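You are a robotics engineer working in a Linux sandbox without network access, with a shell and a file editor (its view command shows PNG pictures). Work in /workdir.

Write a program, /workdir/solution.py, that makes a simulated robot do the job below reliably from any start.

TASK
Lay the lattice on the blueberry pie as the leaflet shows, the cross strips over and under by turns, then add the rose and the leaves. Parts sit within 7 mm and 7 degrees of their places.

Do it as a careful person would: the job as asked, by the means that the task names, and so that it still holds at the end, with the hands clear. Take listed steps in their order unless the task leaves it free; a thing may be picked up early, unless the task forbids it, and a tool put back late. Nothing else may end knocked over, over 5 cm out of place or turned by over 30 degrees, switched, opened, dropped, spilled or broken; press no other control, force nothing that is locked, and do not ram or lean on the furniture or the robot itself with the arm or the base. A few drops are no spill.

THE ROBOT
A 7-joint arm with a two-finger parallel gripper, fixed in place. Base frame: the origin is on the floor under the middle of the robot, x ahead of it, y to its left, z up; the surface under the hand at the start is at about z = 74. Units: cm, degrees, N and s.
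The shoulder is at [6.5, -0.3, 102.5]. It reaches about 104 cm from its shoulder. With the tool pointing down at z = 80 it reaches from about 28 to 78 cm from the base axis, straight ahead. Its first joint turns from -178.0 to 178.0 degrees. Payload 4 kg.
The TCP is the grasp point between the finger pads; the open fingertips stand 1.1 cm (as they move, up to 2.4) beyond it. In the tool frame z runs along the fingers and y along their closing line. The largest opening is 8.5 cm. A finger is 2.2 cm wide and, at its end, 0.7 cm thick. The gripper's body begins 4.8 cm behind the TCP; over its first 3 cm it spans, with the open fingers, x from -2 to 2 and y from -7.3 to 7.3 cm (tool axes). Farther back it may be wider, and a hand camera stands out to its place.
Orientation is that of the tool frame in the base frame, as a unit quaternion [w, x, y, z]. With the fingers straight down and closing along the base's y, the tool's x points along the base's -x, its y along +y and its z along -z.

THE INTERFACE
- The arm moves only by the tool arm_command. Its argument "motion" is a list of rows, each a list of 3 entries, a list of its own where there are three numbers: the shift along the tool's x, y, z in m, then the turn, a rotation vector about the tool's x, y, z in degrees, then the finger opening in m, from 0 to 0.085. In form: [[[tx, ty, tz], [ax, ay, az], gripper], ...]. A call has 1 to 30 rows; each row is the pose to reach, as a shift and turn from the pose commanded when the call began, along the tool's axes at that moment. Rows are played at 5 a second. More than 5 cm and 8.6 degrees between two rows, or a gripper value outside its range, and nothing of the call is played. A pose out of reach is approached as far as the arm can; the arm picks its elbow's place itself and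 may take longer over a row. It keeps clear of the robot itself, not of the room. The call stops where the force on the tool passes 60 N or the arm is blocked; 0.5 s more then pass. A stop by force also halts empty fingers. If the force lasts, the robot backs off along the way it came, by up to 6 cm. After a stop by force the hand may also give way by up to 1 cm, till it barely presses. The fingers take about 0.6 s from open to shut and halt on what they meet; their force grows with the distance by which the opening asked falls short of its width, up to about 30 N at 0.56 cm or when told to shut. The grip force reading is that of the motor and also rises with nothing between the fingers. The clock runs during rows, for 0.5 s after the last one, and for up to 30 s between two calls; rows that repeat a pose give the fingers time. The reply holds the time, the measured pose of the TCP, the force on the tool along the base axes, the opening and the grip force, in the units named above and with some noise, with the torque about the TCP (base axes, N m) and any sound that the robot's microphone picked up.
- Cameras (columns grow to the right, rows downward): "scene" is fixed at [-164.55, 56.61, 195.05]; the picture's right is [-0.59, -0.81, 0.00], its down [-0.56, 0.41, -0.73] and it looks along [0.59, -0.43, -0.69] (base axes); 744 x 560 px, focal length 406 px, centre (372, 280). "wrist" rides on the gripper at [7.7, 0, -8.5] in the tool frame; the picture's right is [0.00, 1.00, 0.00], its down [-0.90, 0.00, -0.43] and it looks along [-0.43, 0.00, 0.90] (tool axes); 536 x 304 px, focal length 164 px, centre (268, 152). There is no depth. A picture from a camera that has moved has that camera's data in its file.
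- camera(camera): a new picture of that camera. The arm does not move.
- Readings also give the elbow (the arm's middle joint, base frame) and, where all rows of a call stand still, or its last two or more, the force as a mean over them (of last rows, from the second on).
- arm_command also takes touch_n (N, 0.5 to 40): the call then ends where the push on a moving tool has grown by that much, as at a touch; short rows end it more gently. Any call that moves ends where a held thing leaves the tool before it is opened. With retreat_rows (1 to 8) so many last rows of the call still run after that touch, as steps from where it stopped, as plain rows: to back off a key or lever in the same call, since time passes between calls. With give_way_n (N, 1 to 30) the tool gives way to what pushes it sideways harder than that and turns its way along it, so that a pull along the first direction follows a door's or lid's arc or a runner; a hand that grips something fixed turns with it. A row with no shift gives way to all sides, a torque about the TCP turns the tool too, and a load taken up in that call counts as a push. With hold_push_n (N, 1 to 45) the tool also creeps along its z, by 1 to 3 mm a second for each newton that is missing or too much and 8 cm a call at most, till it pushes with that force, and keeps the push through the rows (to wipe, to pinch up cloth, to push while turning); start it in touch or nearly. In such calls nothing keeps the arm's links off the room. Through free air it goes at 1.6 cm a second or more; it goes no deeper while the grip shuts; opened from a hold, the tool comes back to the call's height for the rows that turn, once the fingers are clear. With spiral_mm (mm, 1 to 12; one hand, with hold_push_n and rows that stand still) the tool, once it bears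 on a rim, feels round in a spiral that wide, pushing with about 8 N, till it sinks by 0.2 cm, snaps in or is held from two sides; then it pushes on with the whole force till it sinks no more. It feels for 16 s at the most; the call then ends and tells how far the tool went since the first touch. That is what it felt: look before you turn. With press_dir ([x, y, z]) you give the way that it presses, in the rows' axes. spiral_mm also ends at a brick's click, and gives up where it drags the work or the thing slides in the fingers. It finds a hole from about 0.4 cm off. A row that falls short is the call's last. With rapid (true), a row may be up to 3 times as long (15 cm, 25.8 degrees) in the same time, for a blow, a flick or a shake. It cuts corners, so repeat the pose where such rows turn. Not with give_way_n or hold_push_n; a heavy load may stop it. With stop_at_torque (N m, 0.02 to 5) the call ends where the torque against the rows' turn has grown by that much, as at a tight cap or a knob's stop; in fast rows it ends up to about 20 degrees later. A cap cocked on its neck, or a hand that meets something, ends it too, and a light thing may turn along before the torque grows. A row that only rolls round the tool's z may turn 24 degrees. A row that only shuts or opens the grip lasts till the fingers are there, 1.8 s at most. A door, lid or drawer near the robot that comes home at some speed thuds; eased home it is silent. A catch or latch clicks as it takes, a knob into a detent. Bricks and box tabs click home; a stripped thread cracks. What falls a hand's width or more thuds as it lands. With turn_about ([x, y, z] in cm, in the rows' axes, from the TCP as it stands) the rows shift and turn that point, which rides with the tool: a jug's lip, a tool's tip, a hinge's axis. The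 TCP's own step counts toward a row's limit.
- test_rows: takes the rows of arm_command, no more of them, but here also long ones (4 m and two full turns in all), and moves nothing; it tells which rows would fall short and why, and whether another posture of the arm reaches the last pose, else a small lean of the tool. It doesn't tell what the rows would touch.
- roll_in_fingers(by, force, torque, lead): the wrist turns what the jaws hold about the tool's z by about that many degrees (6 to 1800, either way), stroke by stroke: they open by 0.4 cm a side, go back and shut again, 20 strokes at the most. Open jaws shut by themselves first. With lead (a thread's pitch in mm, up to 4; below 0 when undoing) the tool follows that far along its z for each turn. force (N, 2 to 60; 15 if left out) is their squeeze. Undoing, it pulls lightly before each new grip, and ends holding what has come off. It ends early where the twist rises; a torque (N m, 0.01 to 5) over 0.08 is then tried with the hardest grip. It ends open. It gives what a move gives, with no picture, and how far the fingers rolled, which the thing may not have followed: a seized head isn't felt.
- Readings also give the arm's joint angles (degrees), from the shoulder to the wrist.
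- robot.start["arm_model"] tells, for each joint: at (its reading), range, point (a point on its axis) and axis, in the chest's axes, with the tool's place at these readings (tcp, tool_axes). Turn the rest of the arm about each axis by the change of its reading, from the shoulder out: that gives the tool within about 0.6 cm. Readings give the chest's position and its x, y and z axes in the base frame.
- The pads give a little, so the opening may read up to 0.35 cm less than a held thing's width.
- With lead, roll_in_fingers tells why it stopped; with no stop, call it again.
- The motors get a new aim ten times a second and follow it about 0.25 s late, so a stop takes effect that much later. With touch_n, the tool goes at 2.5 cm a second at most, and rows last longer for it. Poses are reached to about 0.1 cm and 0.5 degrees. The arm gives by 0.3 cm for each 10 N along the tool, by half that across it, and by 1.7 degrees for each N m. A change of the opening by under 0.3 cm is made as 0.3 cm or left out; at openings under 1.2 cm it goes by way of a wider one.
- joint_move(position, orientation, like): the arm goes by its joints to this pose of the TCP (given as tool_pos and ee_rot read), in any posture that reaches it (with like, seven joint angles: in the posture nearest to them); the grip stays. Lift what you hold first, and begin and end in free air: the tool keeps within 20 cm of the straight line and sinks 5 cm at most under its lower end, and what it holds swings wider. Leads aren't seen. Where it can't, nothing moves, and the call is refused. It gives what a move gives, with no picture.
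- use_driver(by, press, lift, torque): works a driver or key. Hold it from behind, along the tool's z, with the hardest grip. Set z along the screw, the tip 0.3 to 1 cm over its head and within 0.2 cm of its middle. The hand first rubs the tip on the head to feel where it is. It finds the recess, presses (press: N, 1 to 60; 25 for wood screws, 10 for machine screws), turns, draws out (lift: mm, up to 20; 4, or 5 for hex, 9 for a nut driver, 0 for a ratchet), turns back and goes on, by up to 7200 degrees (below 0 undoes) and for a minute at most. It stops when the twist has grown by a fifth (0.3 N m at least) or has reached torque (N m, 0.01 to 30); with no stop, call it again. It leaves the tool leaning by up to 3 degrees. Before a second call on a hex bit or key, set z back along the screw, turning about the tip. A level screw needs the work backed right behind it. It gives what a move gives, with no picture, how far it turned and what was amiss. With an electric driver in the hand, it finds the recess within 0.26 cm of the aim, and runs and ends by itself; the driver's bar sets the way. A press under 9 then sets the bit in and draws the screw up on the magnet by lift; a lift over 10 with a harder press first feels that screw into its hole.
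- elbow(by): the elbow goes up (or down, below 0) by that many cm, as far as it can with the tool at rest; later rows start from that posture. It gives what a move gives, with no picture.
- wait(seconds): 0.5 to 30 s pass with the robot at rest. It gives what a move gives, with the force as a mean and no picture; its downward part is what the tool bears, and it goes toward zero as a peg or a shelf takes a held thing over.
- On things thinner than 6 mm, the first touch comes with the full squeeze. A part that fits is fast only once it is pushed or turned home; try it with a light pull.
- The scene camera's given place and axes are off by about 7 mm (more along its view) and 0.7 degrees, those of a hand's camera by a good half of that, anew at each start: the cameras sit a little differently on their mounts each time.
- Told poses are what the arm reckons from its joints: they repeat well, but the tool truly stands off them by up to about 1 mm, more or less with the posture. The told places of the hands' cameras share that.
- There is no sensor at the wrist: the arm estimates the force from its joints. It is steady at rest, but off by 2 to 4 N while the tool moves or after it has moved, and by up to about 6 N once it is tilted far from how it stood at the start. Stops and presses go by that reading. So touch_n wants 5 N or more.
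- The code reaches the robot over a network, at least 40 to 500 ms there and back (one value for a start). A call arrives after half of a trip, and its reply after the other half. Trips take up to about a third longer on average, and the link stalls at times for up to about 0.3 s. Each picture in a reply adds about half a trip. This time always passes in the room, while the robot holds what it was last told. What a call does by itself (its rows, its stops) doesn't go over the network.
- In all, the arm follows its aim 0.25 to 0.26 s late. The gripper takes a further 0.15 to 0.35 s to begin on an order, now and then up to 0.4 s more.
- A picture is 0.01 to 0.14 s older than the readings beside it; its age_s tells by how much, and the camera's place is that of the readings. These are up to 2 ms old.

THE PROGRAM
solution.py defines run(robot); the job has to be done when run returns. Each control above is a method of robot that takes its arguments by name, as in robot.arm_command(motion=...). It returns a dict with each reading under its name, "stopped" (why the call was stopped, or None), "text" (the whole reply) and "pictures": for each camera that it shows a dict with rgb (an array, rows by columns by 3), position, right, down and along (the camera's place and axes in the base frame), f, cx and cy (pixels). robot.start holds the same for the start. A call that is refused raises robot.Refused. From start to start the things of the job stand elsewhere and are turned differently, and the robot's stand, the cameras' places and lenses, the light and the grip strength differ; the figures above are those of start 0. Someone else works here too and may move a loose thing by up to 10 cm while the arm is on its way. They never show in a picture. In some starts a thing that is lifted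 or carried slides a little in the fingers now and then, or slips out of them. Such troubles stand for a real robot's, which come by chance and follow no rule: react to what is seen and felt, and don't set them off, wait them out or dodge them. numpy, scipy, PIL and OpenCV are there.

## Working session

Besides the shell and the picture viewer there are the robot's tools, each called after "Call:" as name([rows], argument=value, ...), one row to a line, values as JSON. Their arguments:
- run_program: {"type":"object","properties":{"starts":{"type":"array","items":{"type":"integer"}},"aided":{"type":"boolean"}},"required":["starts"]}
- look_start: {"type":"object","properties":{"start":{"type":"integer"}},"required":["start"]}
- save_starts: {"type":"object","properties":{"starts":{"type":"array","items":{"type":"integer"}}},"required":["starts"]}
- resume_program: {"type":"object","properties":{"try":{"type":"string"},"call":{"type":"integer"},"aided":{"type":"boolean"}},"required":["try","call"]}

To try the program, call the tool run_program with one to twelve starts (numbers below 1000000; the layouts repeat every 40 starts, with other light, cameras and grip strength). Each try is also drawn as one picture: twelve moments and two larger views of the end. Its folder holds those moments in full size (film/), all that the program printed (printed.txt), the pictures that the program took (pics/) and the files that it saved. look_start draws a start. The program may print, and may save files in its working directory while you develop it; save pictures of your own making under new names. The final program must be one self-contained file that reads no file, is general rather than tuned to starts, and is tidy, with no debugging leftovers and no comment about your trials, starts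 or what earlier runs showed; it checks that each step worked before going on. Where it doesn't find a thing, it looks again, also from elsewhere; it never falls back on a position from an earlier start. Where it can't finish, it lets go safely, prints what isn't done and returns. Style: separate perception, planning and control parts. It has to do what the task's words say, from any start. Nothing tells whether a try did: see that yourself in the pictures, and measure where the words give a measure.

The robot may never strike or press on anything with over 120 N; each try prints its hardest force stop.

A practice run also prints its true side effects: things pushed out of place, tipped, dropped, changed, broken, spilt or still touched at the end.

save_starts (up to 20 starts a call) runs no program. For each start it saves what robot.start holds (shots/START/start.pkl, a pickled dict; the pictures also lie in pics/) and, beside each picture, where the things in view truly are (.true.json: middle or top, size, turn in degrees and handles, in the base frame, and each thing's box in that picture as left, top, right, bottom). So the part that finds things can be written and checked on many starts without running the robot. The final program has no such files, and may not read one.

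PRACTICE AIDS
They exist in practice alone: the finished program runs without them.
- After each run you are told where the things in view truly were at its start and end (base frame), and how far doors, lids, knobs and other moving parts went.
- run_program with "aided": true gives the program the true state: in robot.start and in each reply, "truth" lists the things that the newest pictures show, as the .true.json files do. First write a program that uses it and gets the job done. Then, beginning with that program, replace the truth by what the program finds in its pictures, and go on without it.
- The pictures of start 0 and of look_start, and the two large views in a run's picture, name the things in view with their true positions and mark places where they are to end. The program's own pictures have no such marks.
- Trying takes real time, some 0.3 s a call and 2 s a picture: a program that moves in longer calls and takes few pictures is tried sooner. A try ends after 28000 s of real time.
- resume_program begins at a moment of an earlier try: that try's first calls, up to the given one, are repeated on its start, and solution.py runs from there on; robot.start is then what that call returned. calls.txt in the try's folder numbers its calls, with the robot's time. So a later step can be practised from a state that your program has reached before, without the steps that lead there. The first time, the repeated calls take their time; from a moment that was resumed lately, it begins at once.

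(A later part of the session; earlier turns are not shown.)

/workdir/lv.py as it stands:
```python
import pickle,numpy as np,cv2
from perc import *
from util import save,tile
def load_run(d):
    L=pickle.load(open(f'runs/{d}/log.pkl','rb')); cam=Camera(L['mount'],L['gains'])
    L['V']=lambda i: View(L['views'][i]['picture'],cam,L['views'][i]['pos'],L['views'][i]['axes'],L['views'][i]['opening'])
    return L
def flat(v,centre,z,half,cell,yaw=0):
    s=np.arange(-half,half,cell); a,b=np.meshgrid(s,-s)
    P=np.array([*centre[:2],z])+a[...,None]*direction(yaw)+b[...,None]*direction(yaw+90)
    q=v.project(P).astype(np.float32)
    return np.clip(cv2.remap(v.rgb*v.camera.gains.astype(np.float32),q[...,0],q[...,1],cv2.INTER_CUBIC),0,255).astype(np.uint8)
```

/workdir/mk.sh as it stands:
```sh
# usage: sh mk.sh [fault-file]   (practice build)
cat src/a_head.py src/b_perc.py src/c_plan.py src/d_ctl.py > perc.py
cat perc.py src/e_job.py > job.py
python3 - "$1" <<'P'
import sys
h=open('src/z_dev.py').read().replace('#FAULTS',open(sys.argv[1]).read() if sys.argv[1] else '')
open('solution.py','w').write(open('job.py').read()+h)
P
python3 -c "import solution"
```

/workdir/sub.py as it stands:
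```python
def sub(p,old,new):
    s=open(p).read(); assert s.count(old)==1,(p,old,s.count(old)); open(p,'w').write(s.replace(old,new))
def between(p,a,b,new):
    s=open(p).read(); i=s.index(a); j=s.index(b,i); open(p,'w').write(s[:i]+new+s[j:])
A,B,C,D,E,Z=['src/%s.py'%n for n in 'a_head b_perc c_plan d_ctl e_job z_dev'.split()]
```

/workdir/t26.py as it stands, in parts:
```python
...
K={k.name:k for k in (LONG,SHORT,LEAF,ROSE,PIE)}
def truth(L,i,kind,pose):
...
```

Call:
run_program(starts=[6], aided=true)

```text
start 6: the program ran to its end; ended at 33 s after 16 calls; force stops 0; side effects: none; picture: runs/023_start6/film.png
truly, at the start (base frame, cm): short frozen strip middle [39.8, -39.6, 75.2], turned -1.0 degrees; long frozen strip middle [40.0, -29.6, 75.2], turned -1.0 degrees; short frozen strip middle [39.9, -34.6, 75.2], turned -1.0 degrees; short frozen strip middle [44.2, 42.0, 75.2], turned 1.0 degrees; long frozen strip middle [40.1, -24.6, 75.2], turned -1.0 degrees; long frozen strip middle [40.2, -19.6, 75.2], turned -1.0 degrees; long frozen strip middle [44.4, 32.0, 75.2], turned 1.0 degrees; short frozen strip middle [44.3, 37.0, 75.2], turned 1.0 degrees; long frozen strip middle [44.4, 27.0, 75.2], turned 1.0 degrees; long frozen strip middle [44.5, 22.0, 75.2], turned 1.0 degrees; pastry leaf middle [61.0, 39.6, 75.2], turned -89.0 degrees; pastry leaf middle [61.1, 32.2, 75.2], turned -89.0 degrees; pastry leaf middle [61.3, 24.8, 75.2], turned -89.0 degrees; pastry leaf middle [57.0, -22.5, 75.2], turned -91.0 degrees; pastry leaf middle [56.8, -29.9, 75.2], turned -91.0 degrees; pastry leaf middle [56.7, -37.3, 75.2], turned -91.0 degrees
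truly, at the end (base frame, cm): short frozen strip middle [39.8, -39.6, 75.2], turned -1.0 degrees; long frozen strip middle [40.0, -29.6, 75.2], turned -1.0 degrees; short frozen strip middle [39.9, -34.6, 75.2], turned -1.0 degrees; short frozen strip middle [44.2, 42.0, 75.2], turned 1.0 degrees; long frozen strip middle [40.1, -24.6, 75.2], turned -1.0 degrees; long frozen strip middle [40.2, -19.6, 75.2], turned -1.0 degrees; long frozen strip middle [44.4, 32.0, 75.2], turned 1.0 degrees; short frozen strip middle [44.3, 37.0, 75.2], turned 1.0 degrees; long frozen strip middle [44.4, 27.0, 75.2], turned 1.0 degrees; long frozen strip middle [44.5, 22.0, 75.2], turned 1.0 degrees; pastry leaf middle [61.0, 39.6, 75.2], turned -89.0 degrees; pastry leaf middle [61.1, 32.2, 75.2], turned -89.0 degrees; pastry leaf middle [61.3, 24.8, 75.2], turned -89.0 degrees; pastry rose middle [29.1, -9.4, 74.7], turned 62.0 degrees; freezer rack middle [43.8, -29.7, 74.5], turned -91.0 degrees; pie leaflet middle [79.7, 3.5, 87.3], turned -95.0 degrees
[64.97, -18.93, 82.69] None
[71.82, -19.49, 80.85] None
[73.68, -19.69, 80.39] None
[74.59, -19.71, 80.1] None
[75.4, -19.81, 79.98] None
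[75.97, -19.84, 79.68] None
[76.04, -19.97, 79.9] None
[64.96, -18.85, 82.74] None
```

```bash
cd /workdir && python3 - <<'E'
import cv2,numpy as np
ims=[cv2.imread(f'runs/023_start6/close{i}.png') for i in (1,2,3,4)]
ims=[cv2.resize(im[:150,110:330],None,fx=3,fy=3,interpolation=cv2.INTER_CUBIC) for im in ims]
cv2.imwrite('v/a.png',np.clip(np.vstack([np.hstack(ims[:2]),np.hstack(ims[2:])])*1.3,0,255).astype(np.uint8))
E
```

```text
(no output)
```

View /workdir/v/a.png

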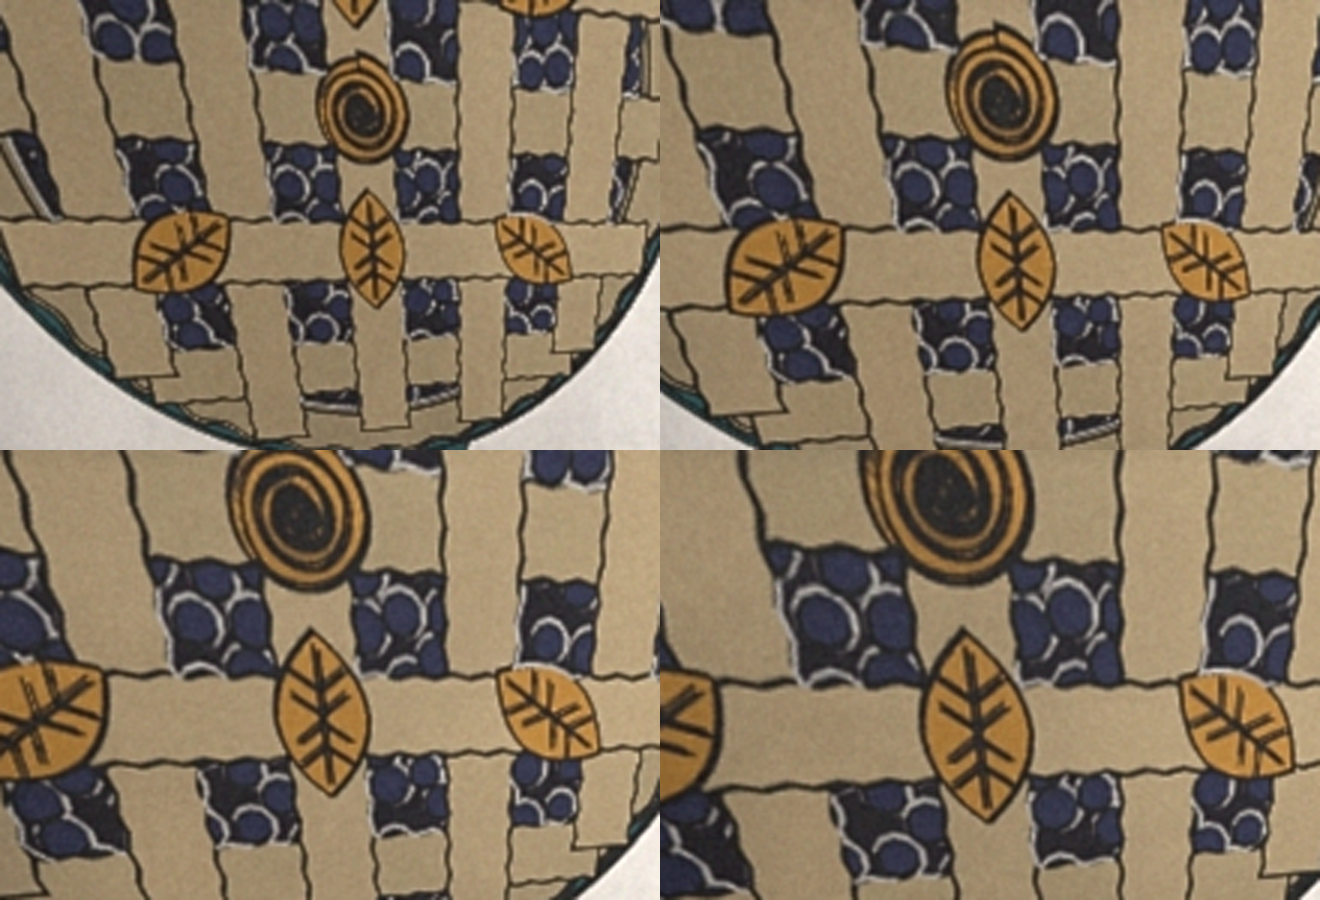

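```bash
cd /workdir && sh mk.sh && cat > t34.py <<'E'
from t26 import *
im=cv2.imread('runs/023_start6/close0.png'); top=cv2.resize(im[:120,130:330],None,fx=4.5,fy=4.5,interpolation=cv2.INTER_CUBIC)
R=[];F=[]
for d in sorted(glob.glob('runs/016_*'))[:6]:
    L=load_run(d[5:]); got=set()
    for e in L['events']:
        if e[0]=='locate' and e[2] in('rose','leaf') and e[2] not in got:
            tr=truth(L,e[1][0],K[e[2]],e[3]); got.add(e[2])
            (R if e[2]=='rose' else F).append(flat(L['V'](e[1][0]),tr[0]['centre'],e[3][2],2.25,0.03,tr[0]['yaw'])[:150,:150,::-1])
cv2.imwrite('v/a.png',np.vstack([np.clip(top*1.3,0,255).astype(np.uint8),np.hstack(R),np.hstack(F)]))
E
python3 t34.py
```

```text
Traceback (most recent call last):
  File "/workdir/t34.py", line 9, in <module>
    (R if e[2]=='rose' else F).append(flat(L['V'](e[1][0]),tr[0]['centre'],e[3][2],2.25,0.03,tr[0]['yaw'])[:150,:150,::-1])
                                                           ~~^^^
TypeError: 'NoneType' object is not subscriptable
```

View /workdir/v/a.png

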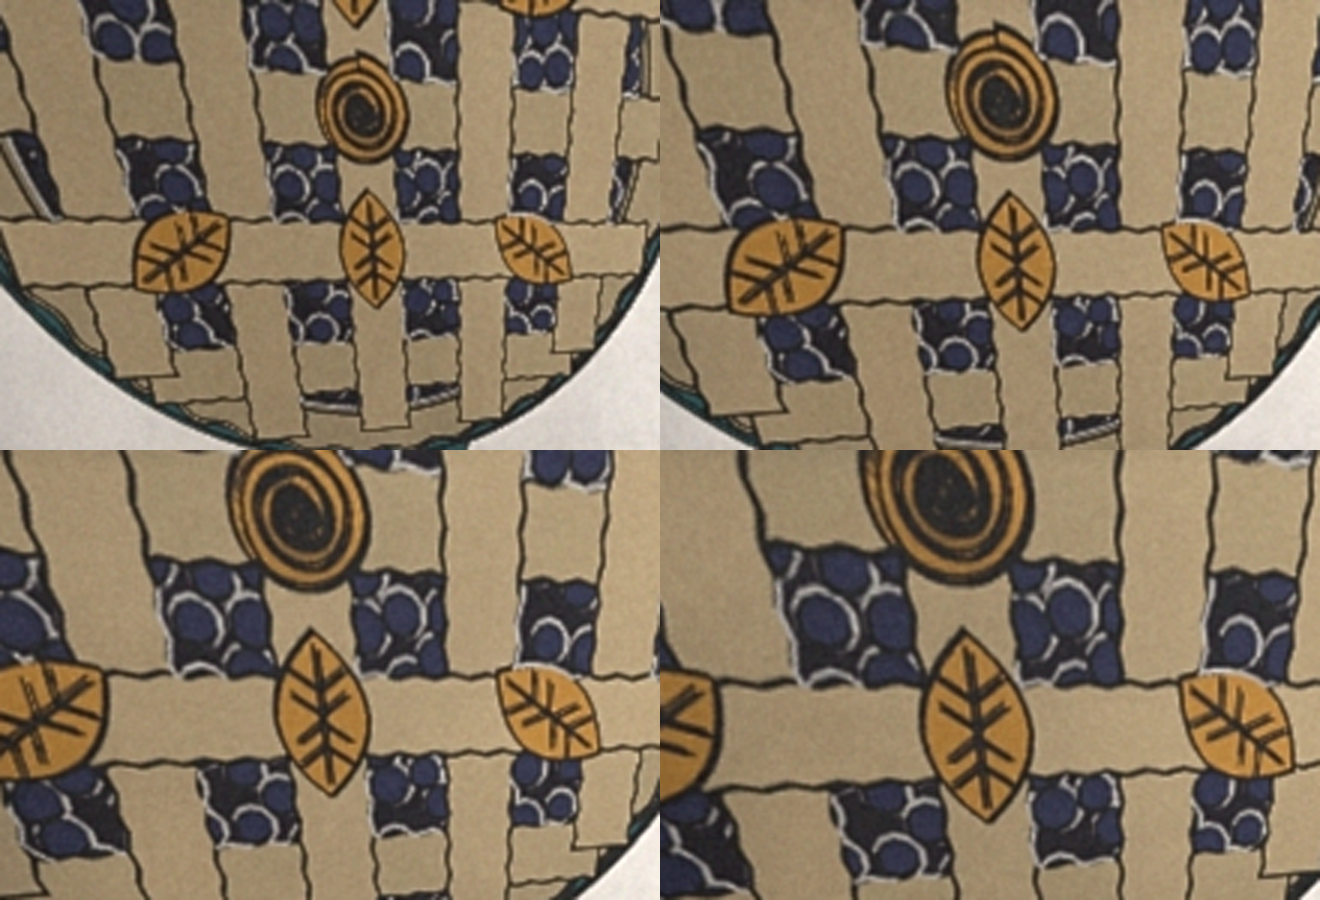

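```bash
cd /workdir && python3 - <<'E'
from sub import *
sub('t34.py',"tr=truth(L,e[1][0],K[e[2]],e[3]); got.add(e[2])","tr=truth(L,e[1][0],K[e[2]],e[3])\n            if not tr: continue\n            got.add(e[2])")
sub('t34.py',"np.hstack(R),np.hstack(F)","np.hstack((R*6)[:6]),np.hstack((F*6)[:6])")
E
python3 t34.py
```

```text
(no output)
```

View /workdir/v/a.png

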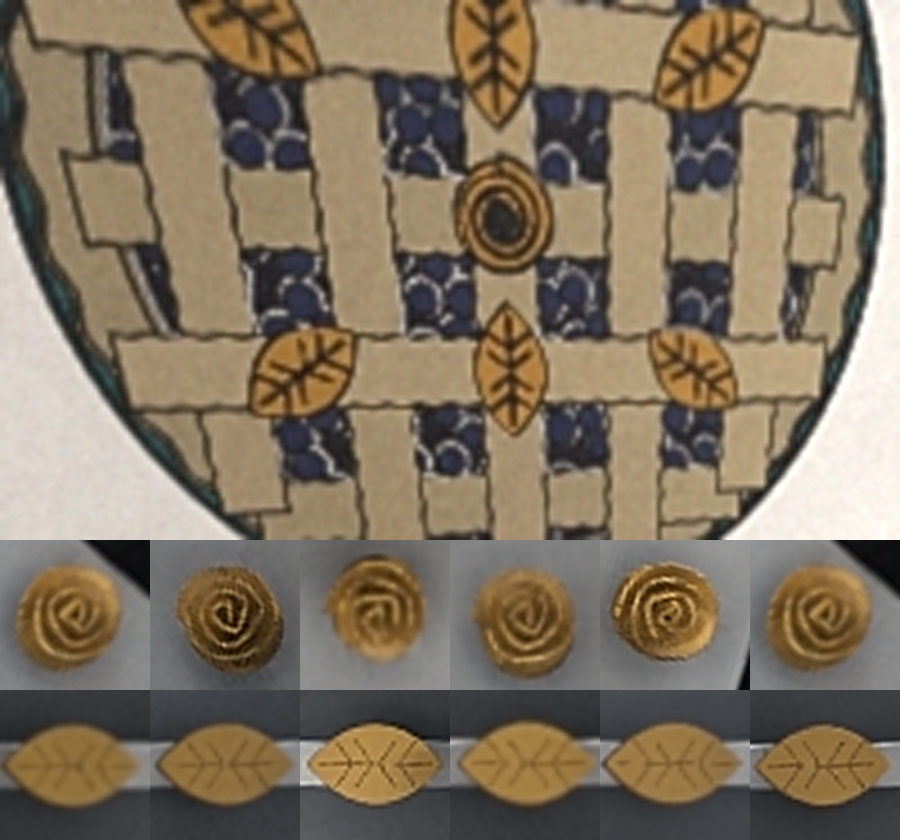

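```bash
cd /workdir && cp job.py solution.py && wc -l solution.py && python3 -c "import ast;ast.parse(open('solution.py').read())" && sed -n 1,330p solution.py
```

```text
1277 solution.py
"""Lay a lattice, a rose and six leaves on the blueberry pie, as its leaflet shows.

Lengths are in cm and angles in degrees, in the robot's base frame unless noted. The pose of a
thing is [x, y, z, yaw, pitch, roll], taken at the middle of its top face, x along its length.
"""
import copy
import itertools
from dataclasses import dataclass, field, replace

import cv2
import numpy as np
from scipy.ndimage import gaussian_filter1d
from scipy.spatial.transform import Rotation

# ======================================================================================
# Geometry of the workplace, the things and the hand
# ======================================================================================

TABLE_Z = 74.0
PLATE_Z = TABLE_Z + 0.3       # the racks' base plates
RAIL_Z = TABLE_Z + 1.0        # their rails, on which strips and leaves wait
CRUST_Z = TABLE_Z + 4.8
HANDLE_Z = TABLE_Z + 4.04
CRUST_RADIUS = 12.76
FILLING_RADIUS = 10.9
LEAFLET_BACK = 17.5           # the leaflet begins this far behind the pie's middle
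LEAFLET_HALF_WIDTH = 32.0
SHOULDER = np.array([6.0, 0.0, 102.5])
UP = np.array([0.0, 0.0, 1.0])


def wrap(angle, period=360.0):
    return (angle + period / 2) % period - period / 2


def direction(angle):
    return np.array([np.cos(np.radians(angle)), np.sin(np.radians(angle)), 0.0])


def direction_grid(angles):
    return np.stack([np.cos(np.radians(angles)), np.sin(np.radians(angles))], axis=-1)


def distance(a, b):
    """Level distance between two points or poses."""
    return np.hypot(a[0] - b[0], a[1] - b[1])


def azimuth(point):
    return np.degrees(np.arctan2(point[1] - SHOULDER[1], point[0] - SHOULDER[0]))


def axes_of(pose):
    return Rotation.from_euler("ZYX", pose[3:], degrees=True).as_matrix()


def pose_of(position, axes):
    return np.r_[position, Rotation.from_matrix(axes).as_euler("ZYX", degrees=True)]


def flat_pose(x, y, z, yaw):
    return np.array([x, y, z, yaw, 0.0, 0.0])


def to_world(pose, points):
    return np.asarray(points) @ axes_of(pose).T + pose[:3]


def to_local(pose, points):
    return (np.asarray(points) - pose[:3]) @ axes_of(pose)


def slid(pose, by):
    """The pose after a shift along the thing's own length."""
    return np.r_[to_world(pose, [by, 0, 0]), pose[3:]]


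def fingertip_reach(opening):
    """How far the fingertips stand beyond the TCP; they swing on an arc as the jaws shut."""
    return np.interp(opening, [0.0, 1.0, 2.2, 3.6, 5.0, 6.5, 8.5], [2.4, 2.42, 2.39, 2.29, 2.09, 1.76, 1.1])


def hand_boxes(opening):
    """Corners of the boxes that enclose the fingers, their links and the palm, in the tool's axes."""
    tip, half = fingertip_reach(opening), opening / 2
    boxes = [(1.1, half, half + 0.8, tip - 1.5, tip),
             (1.3, half, half + 1.6, tip - 4.6, tip - 1.3),
             (1.7, half, half + 2.4, tip - 6.0, tip - 3.8),
             (1.2, half, half + 3.9, tip - 6.5, tip - 4.0),
             (2.0, max(half - 0.5, 0.9), 7.5, -6.5, tip - 5.8),
             (2.0, 0.0, 3.0, -7.0, -5.1)]
    return np.array([[[a, side * b, c] for a in (-x, x) for b in (y0, y1) for c in (z0, z1)]
                     for x, y0, y1, z0, z1 in boxes for side in (1, -1)])


@dataclass(frozen=True, eq=False)
class Rim:
    """A run of edge points on a thing's top face, with their outward normals."""
    points: np.ndarray
    normals: np.ndarray
    colour: str               # the colour channel that falls across this edge
    wall: float               # height of the side face under it
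    wall_shows: bool = False  # whether that face has the top's colour in this channel


def make_rim(xy, normals, colour, wall, z=0.0, wall_shows=False):
    xy, normals = np.asarray(xy, float), np.broadcast_to(np.asarray(normals, float), np.shape(xy))
    return Rim(np.c_[xy, np.full(len(xy), z)], np.c_[normals, np.zeros(len(xy))], colour, wall, wall_shows)


def straight_rim(a, b, colour, wall, z=0.0, spacing=0.27):
    """Edge from a to b, going counter-clockwise round the thing."""
    a, b = np.array(a, float), np.array(b, float)
    length = np.linalg.norm(b - a)
    return make_rim(np.linspace(a, b, int(length / spacing) + 1), np.array([b[1] - a[1], a[0] - b[0]]) / length,
                    colour, wall, z)


@dataclass(frozen=True, eq=False)
class Kind:
    name: str
    length: float
    width: float
    height: float
    colour: str
    rims: tuple
    contour: np.ndarray

    @property
    def is_strip(self):
        return self.length > 10

    @property
    def is_round(self):
        return self.length == self.width


def strip_kind(name, length):
    x, y = length / 2, 1.07
    rims = (straight_rim((0.3 - x, -y), (x - 0.3, -y), "dough", 0.5),
            straight_rim((x - 0.3, y), (0.3 - x, y), "dough", 0.5),
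            straight_rim((x, -0.75), (x, 0.75), "dough", 0.5, spacing=0.16),
            straight_rim((-x, 0.75), (-x, -0.75), "dough", 0.5, spacing=0.16))
    return Kind(name, length, 2.2, 0.5, "dough", rims, np.array([[x, y, 0], [-x, y, 0], [-x, -y, 0], [x, -y, 0]]))


def leaf_kind():
    x = np.linspace(-1.95, 1.95, 28)
    y, normals = 1.17 * (1 - (x / 2.1) ** 2), direction_grid(90 - np.degrees(np.arctan(2.34 * x / 2.1 ** 2)))
    rims = tuple(make_rim(np.c_[x, y] * side, normals * side, "glaze", 0.5, wall_shows=True) for side in (1, -1))
    return Kind("leaf", 4.2, 2.4, 0.5, "glaze", rims, np.vstack([rim.points for rim in rims]))


def rose_kind():
    normals = direction_grid(np.arange(0, 360, 8))
    rim = make_rim(1.45 * normals, normals, "glaze", 1.0, z=-0.1, wall_shows=True)
    return Kind("rose", 3.0, 3.0, 1.4, "glaze", (rim,), rim.points)


def pie_kind():
    """The crimped edge of the crust, then the three edges of each handle; x runs through the handles."""
    angles = np.arange(0, 360, 1.43)
    crimp = np.radians(36 * angles)
    radius, slope = CRUST_RADIUS - 0.15 * np.cos(crimp), np.degrees(np.arctan(0.36 * np.sin(crimp)))
    rims = [make_rim(radius[:, None] * direction_grid(angles), direction_grid(angles - slope), "dough", 0.1, -0.27)]
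    for s in (1, -1):
        for a, b, spacing in (((13.5, -3.52), (14.8, -3.07), 0.1), ((14.8, 3.07), (13.5, 3.52), 0.1),
                              ((15.72, -1.8), (15.72, 1.8), 0.25)):
            rims.append(straight_rim(s * np.array(a), s * np.array(b), "teal", 0.2, HANDLE_Z - CRUST_Z, spacing))
    return Kind("pie", 31.6, 26.2, 4.8, "dough", tuple(rims), rims[0].points[::8])


LONG, SHORT = strip_kind("long strip", 23.5), strip_kind("short strip", 17.5)
LEAF, ROSE, PIE = leaf_kind(), rose_kind(), pie_kind()


@dataclass(eq=False)
class Thing:
    kind: Kind
    pose: np.ndarray

    def blocks(self, margin):
        """Convex sets of points that together enclose the thing's pastry, grown by the margin."""
        if self.kind is PIE:
            ring = [radius * direction(angle) for angle in range(0, 361, 10)
                    for radius in (FILLING_RADIUS - margin, CRUST_RADIUS + margin)]
            return [to_world(self.pose, ring[k:k + 4]) for k in range(0, 72, 2)]
        outline = self.kind.contour * [1 + 2 * margin / self.kind.length, 1 + 2 * margin / self.kind.width, 0]
        return [to_world(self.pose, np.vstack([outline, outline - self.kind.height * UP]))]

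    def top_under(self, points, margin):
        """Height of the thing's top below each point, and 0 beside it."""
        x, y, z = to_local(self.pose, np.c_[points[:, :2], np.full(len(points), self.pose[2])]).T
        over = (np.abs(x) < self.kind.length / 2 + margin) & (np.abs(y) < self.kind.width / 2 + margin)
        if self.kind is PIE:
            radius = np.hypot(x, y) - margin
            dish = (radius < self.kind.width / 2) | over & (np.abs(y) < 4)
            return np.select([radius < CRUST_RADIUS + 0.15, dish], [CRUST_Z, HANDLE_Z])
        return over * (self.pose[2] - z)


def ground_under(points, things, floor, margin):
    """Height of the highest thing, or else of the floor, below each point."""
    return np.max([np.full(len(points), floor)] + [thing.top_under(points, margin) for thing in things], axis=0)


# ======================================================================================
# Perception
# ======================================================================================

@dataclass
class Camera:
    """What is learnt about the wrist camera: the error of its mount and its colour cast."""
    mount: np.ndarray = field(default_factory=lambda: np.zeros(6))  # shift and turn, in its own axes
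    gains: np.ndarray = field(default_factory=lambda: np.ones(3))


class View:
    """One wrist picture, with the pose of the hand that took it."""

    def __init__(self, picture, camera, tool_position, tool_axes, opening):
        self.camera, self.tool_position, self.tool_axes, self.opening = camera, tool_position, tool_axes, opening
        self.rgb = np.asarray(picture["rgb"], np.float32)
        self.told_position = np.array(picture["position"], float)
        self.told_axes = np.array([picture["right"], picture["down"], picture["along"]], float).T
        self.focal, self.centre = picture["f"], np.array([picture["cx"], picture["cy"]]) - 0.5
        self.refresh()

    def refresh(self):
        """Work out the colour channels and the hand's mask with what is now known of the camera."""
        r, g, b = np.moveaxis(self.rgb * self.camera.gains.astype(np.float32), -1, 0)
        self.channels = {"dough": r - 0.8 * b, "glaze": r - 1.25 * b, "teal": (g + b) / 2 - r,
                         "warmth": 200 * (r - b) / (r + b + 30), "yellow": (g - b) / np.maximum(r - b, 5),
                         "light": (r + g + b) / 3}
        self.clear = np.pad(np.ones(np.subtract(r.shape, 4), np.float32), 2)
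        for wider in (0.1, 0.5):
            self._blank((hand_boxes(self.opening + wider) + [0, 0, 0.1]) @ self.tool_axes.T + self.tool_position)

    def _blank(self, blocks):
        for block in blocks:
            pixels = np.round(np.clip(self.project(block), -9999, 9999)).astype(np.int32)
            cv2.fillConvexPoly(self.clear, cv2.convexHull(pixels), 0)

    def without(self, things):
        """This view with known things blanked out, so that they cannot be taken for the one sought."""
        view = copy.copy(self)
        view.clear = self.clear.copy()
        view._blank([block for thing in things for block in thing.blocks(0.2)])
        return view

    def frame(self, mount=None):
        mount = self.camera.mount if mount is None else mount
        return (self.told_position + self.told_axes @ mount[:3],
                self.told_axes @ Rotation.from_rotvec(mount[3:], degrees=True).as_matrix())

    def project(self, points, mount=None):
        position, axes = self.frame(mount)
        local = (points - position) @ axes
        return self.centre + self.focal * local[..., :2] / np.maximum(local[..., 2:], 0.5)

    def sample(self, image, pixels):
        flat = np.clip(pixels, -9, 9999).astype(np.float32).reshape(len(pixels), -1, 2)
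        return cv2.remap(image, flat, None, cv2.INTER_LINEAR).reshape(pixels.shape[:-1])


class Plan:
    """A square patch of a level plane, onto which pictures are laid flat."""

    def __init__(self, centre, z, half_size, cell):
        self.cell = cell
        steps = np.arange(-int(half_size / cell), int(half_size / cell) + 1) * cell
        x, y = np.meshgrid(centre[0] + steps, centre[1] + steps)
        self.points = np.stack([x, y, np.full_like(x, z)], axis=-1)

    def lay(self, view, image):
        """The image on this plane, and where it is seen."""
        pixels = view.project(self.points)
        return view.sample(image, pixels), view.sample(view.clear, pixels) > 0.99


@dataclass
class Edges:
    """Where a view shows the edge points of a thing."""
    view: View
    points: np.ndarray   # in the thing's axes
    pixels: np.ndarray
    normals: np.ndarray  # in the picture
    scale: np.ndarray    # pixels per cm across the edge
    in_sight: int        # how many points could be looked for

    def misfit(self, pose, mount=None):
        """Distance in cm of each edge from where that pose would put it."""
        offsets = self.view.project(to_world(pose, self.points), mount) - self.pixels
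        return np.sum(offsets * self.normals, axis=1) / self.scale

    @property
    def noise(self):
        return np.hypot(0.06, 0.4 / self.scale)

    def agreeing(self, pose):
        return np.sum(np.abs(self.misfit(pose)) < 2.2 * self.noise)


LEAST_STEP = 14.0  # the weakest fall of colour that counts as an edge


def trace_edges(view, kind, pose, reach):
    """Search across each rim, up to reach either way, for the fall of its colour."""
    eye, axes = to_local(pose, view.frame()[0]), axes_of(pose)
    steps = np.arange(-int(reach * 32) - 8, int(reach * 32) + 9) * 0.5
    found, in_sight = [], 0
    for rim in kind.rims:
        points, sight = rim.points.copy(), eye - rim.points
        wall = np.sum(sight * rim.normals, axis=1) / np.abs(sight[:, 2]) * rim.wall
        if rim.wall_shows:
            points[wall > 0, 2] -= rim.wall
        world, outward = to_world(pose, points), rim.normals @ axes.T
        pixels = view.project(world)
        tangents = view.project(world + 0.05 * np.cross(axes[:, 2], outward)) - pixels
        tangents /= np.linalg.norm(tangents, axis=1, keepdims=True) + 1e-9
        normals = tangents[:, ::-1] * [1, -1]
        scale = np.sum((view.project(world + 0.05 * outward) - pixels) * normals, axis=1) / 0.05
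        normals, scale = normals * np.sign(scale)[:, None], np.maximum(np.abs(scale), 1e-3)
        line = pixels[:, None] + steps[:, None] * normals[:, None]
        profile = sum(view.sample(view.channels[rim.colour], line + k * tangents[:, None]) for k in (-1, 0, 1)) / 3
        fall = -gaussian_filter1d(profile, 2.0, axis=1, order=1, mode="nearest") * 6
        clear = gaussian_filter1d(view.sample(view.clear, line), 1.2, axis=1, mode="nearest") > 0.98
        usable = clear[:, len(steps) // 2] & (scale > 1.5) & (rim.wall_shows | (wall * scale < 1.0))
        span = np.maximum(reach * scale, 1.5)[:, None]
        peak = (fall > np.roll(fall, 1, axis=1)) & (fall >= np.roll(fall, -1, axis=1))
```

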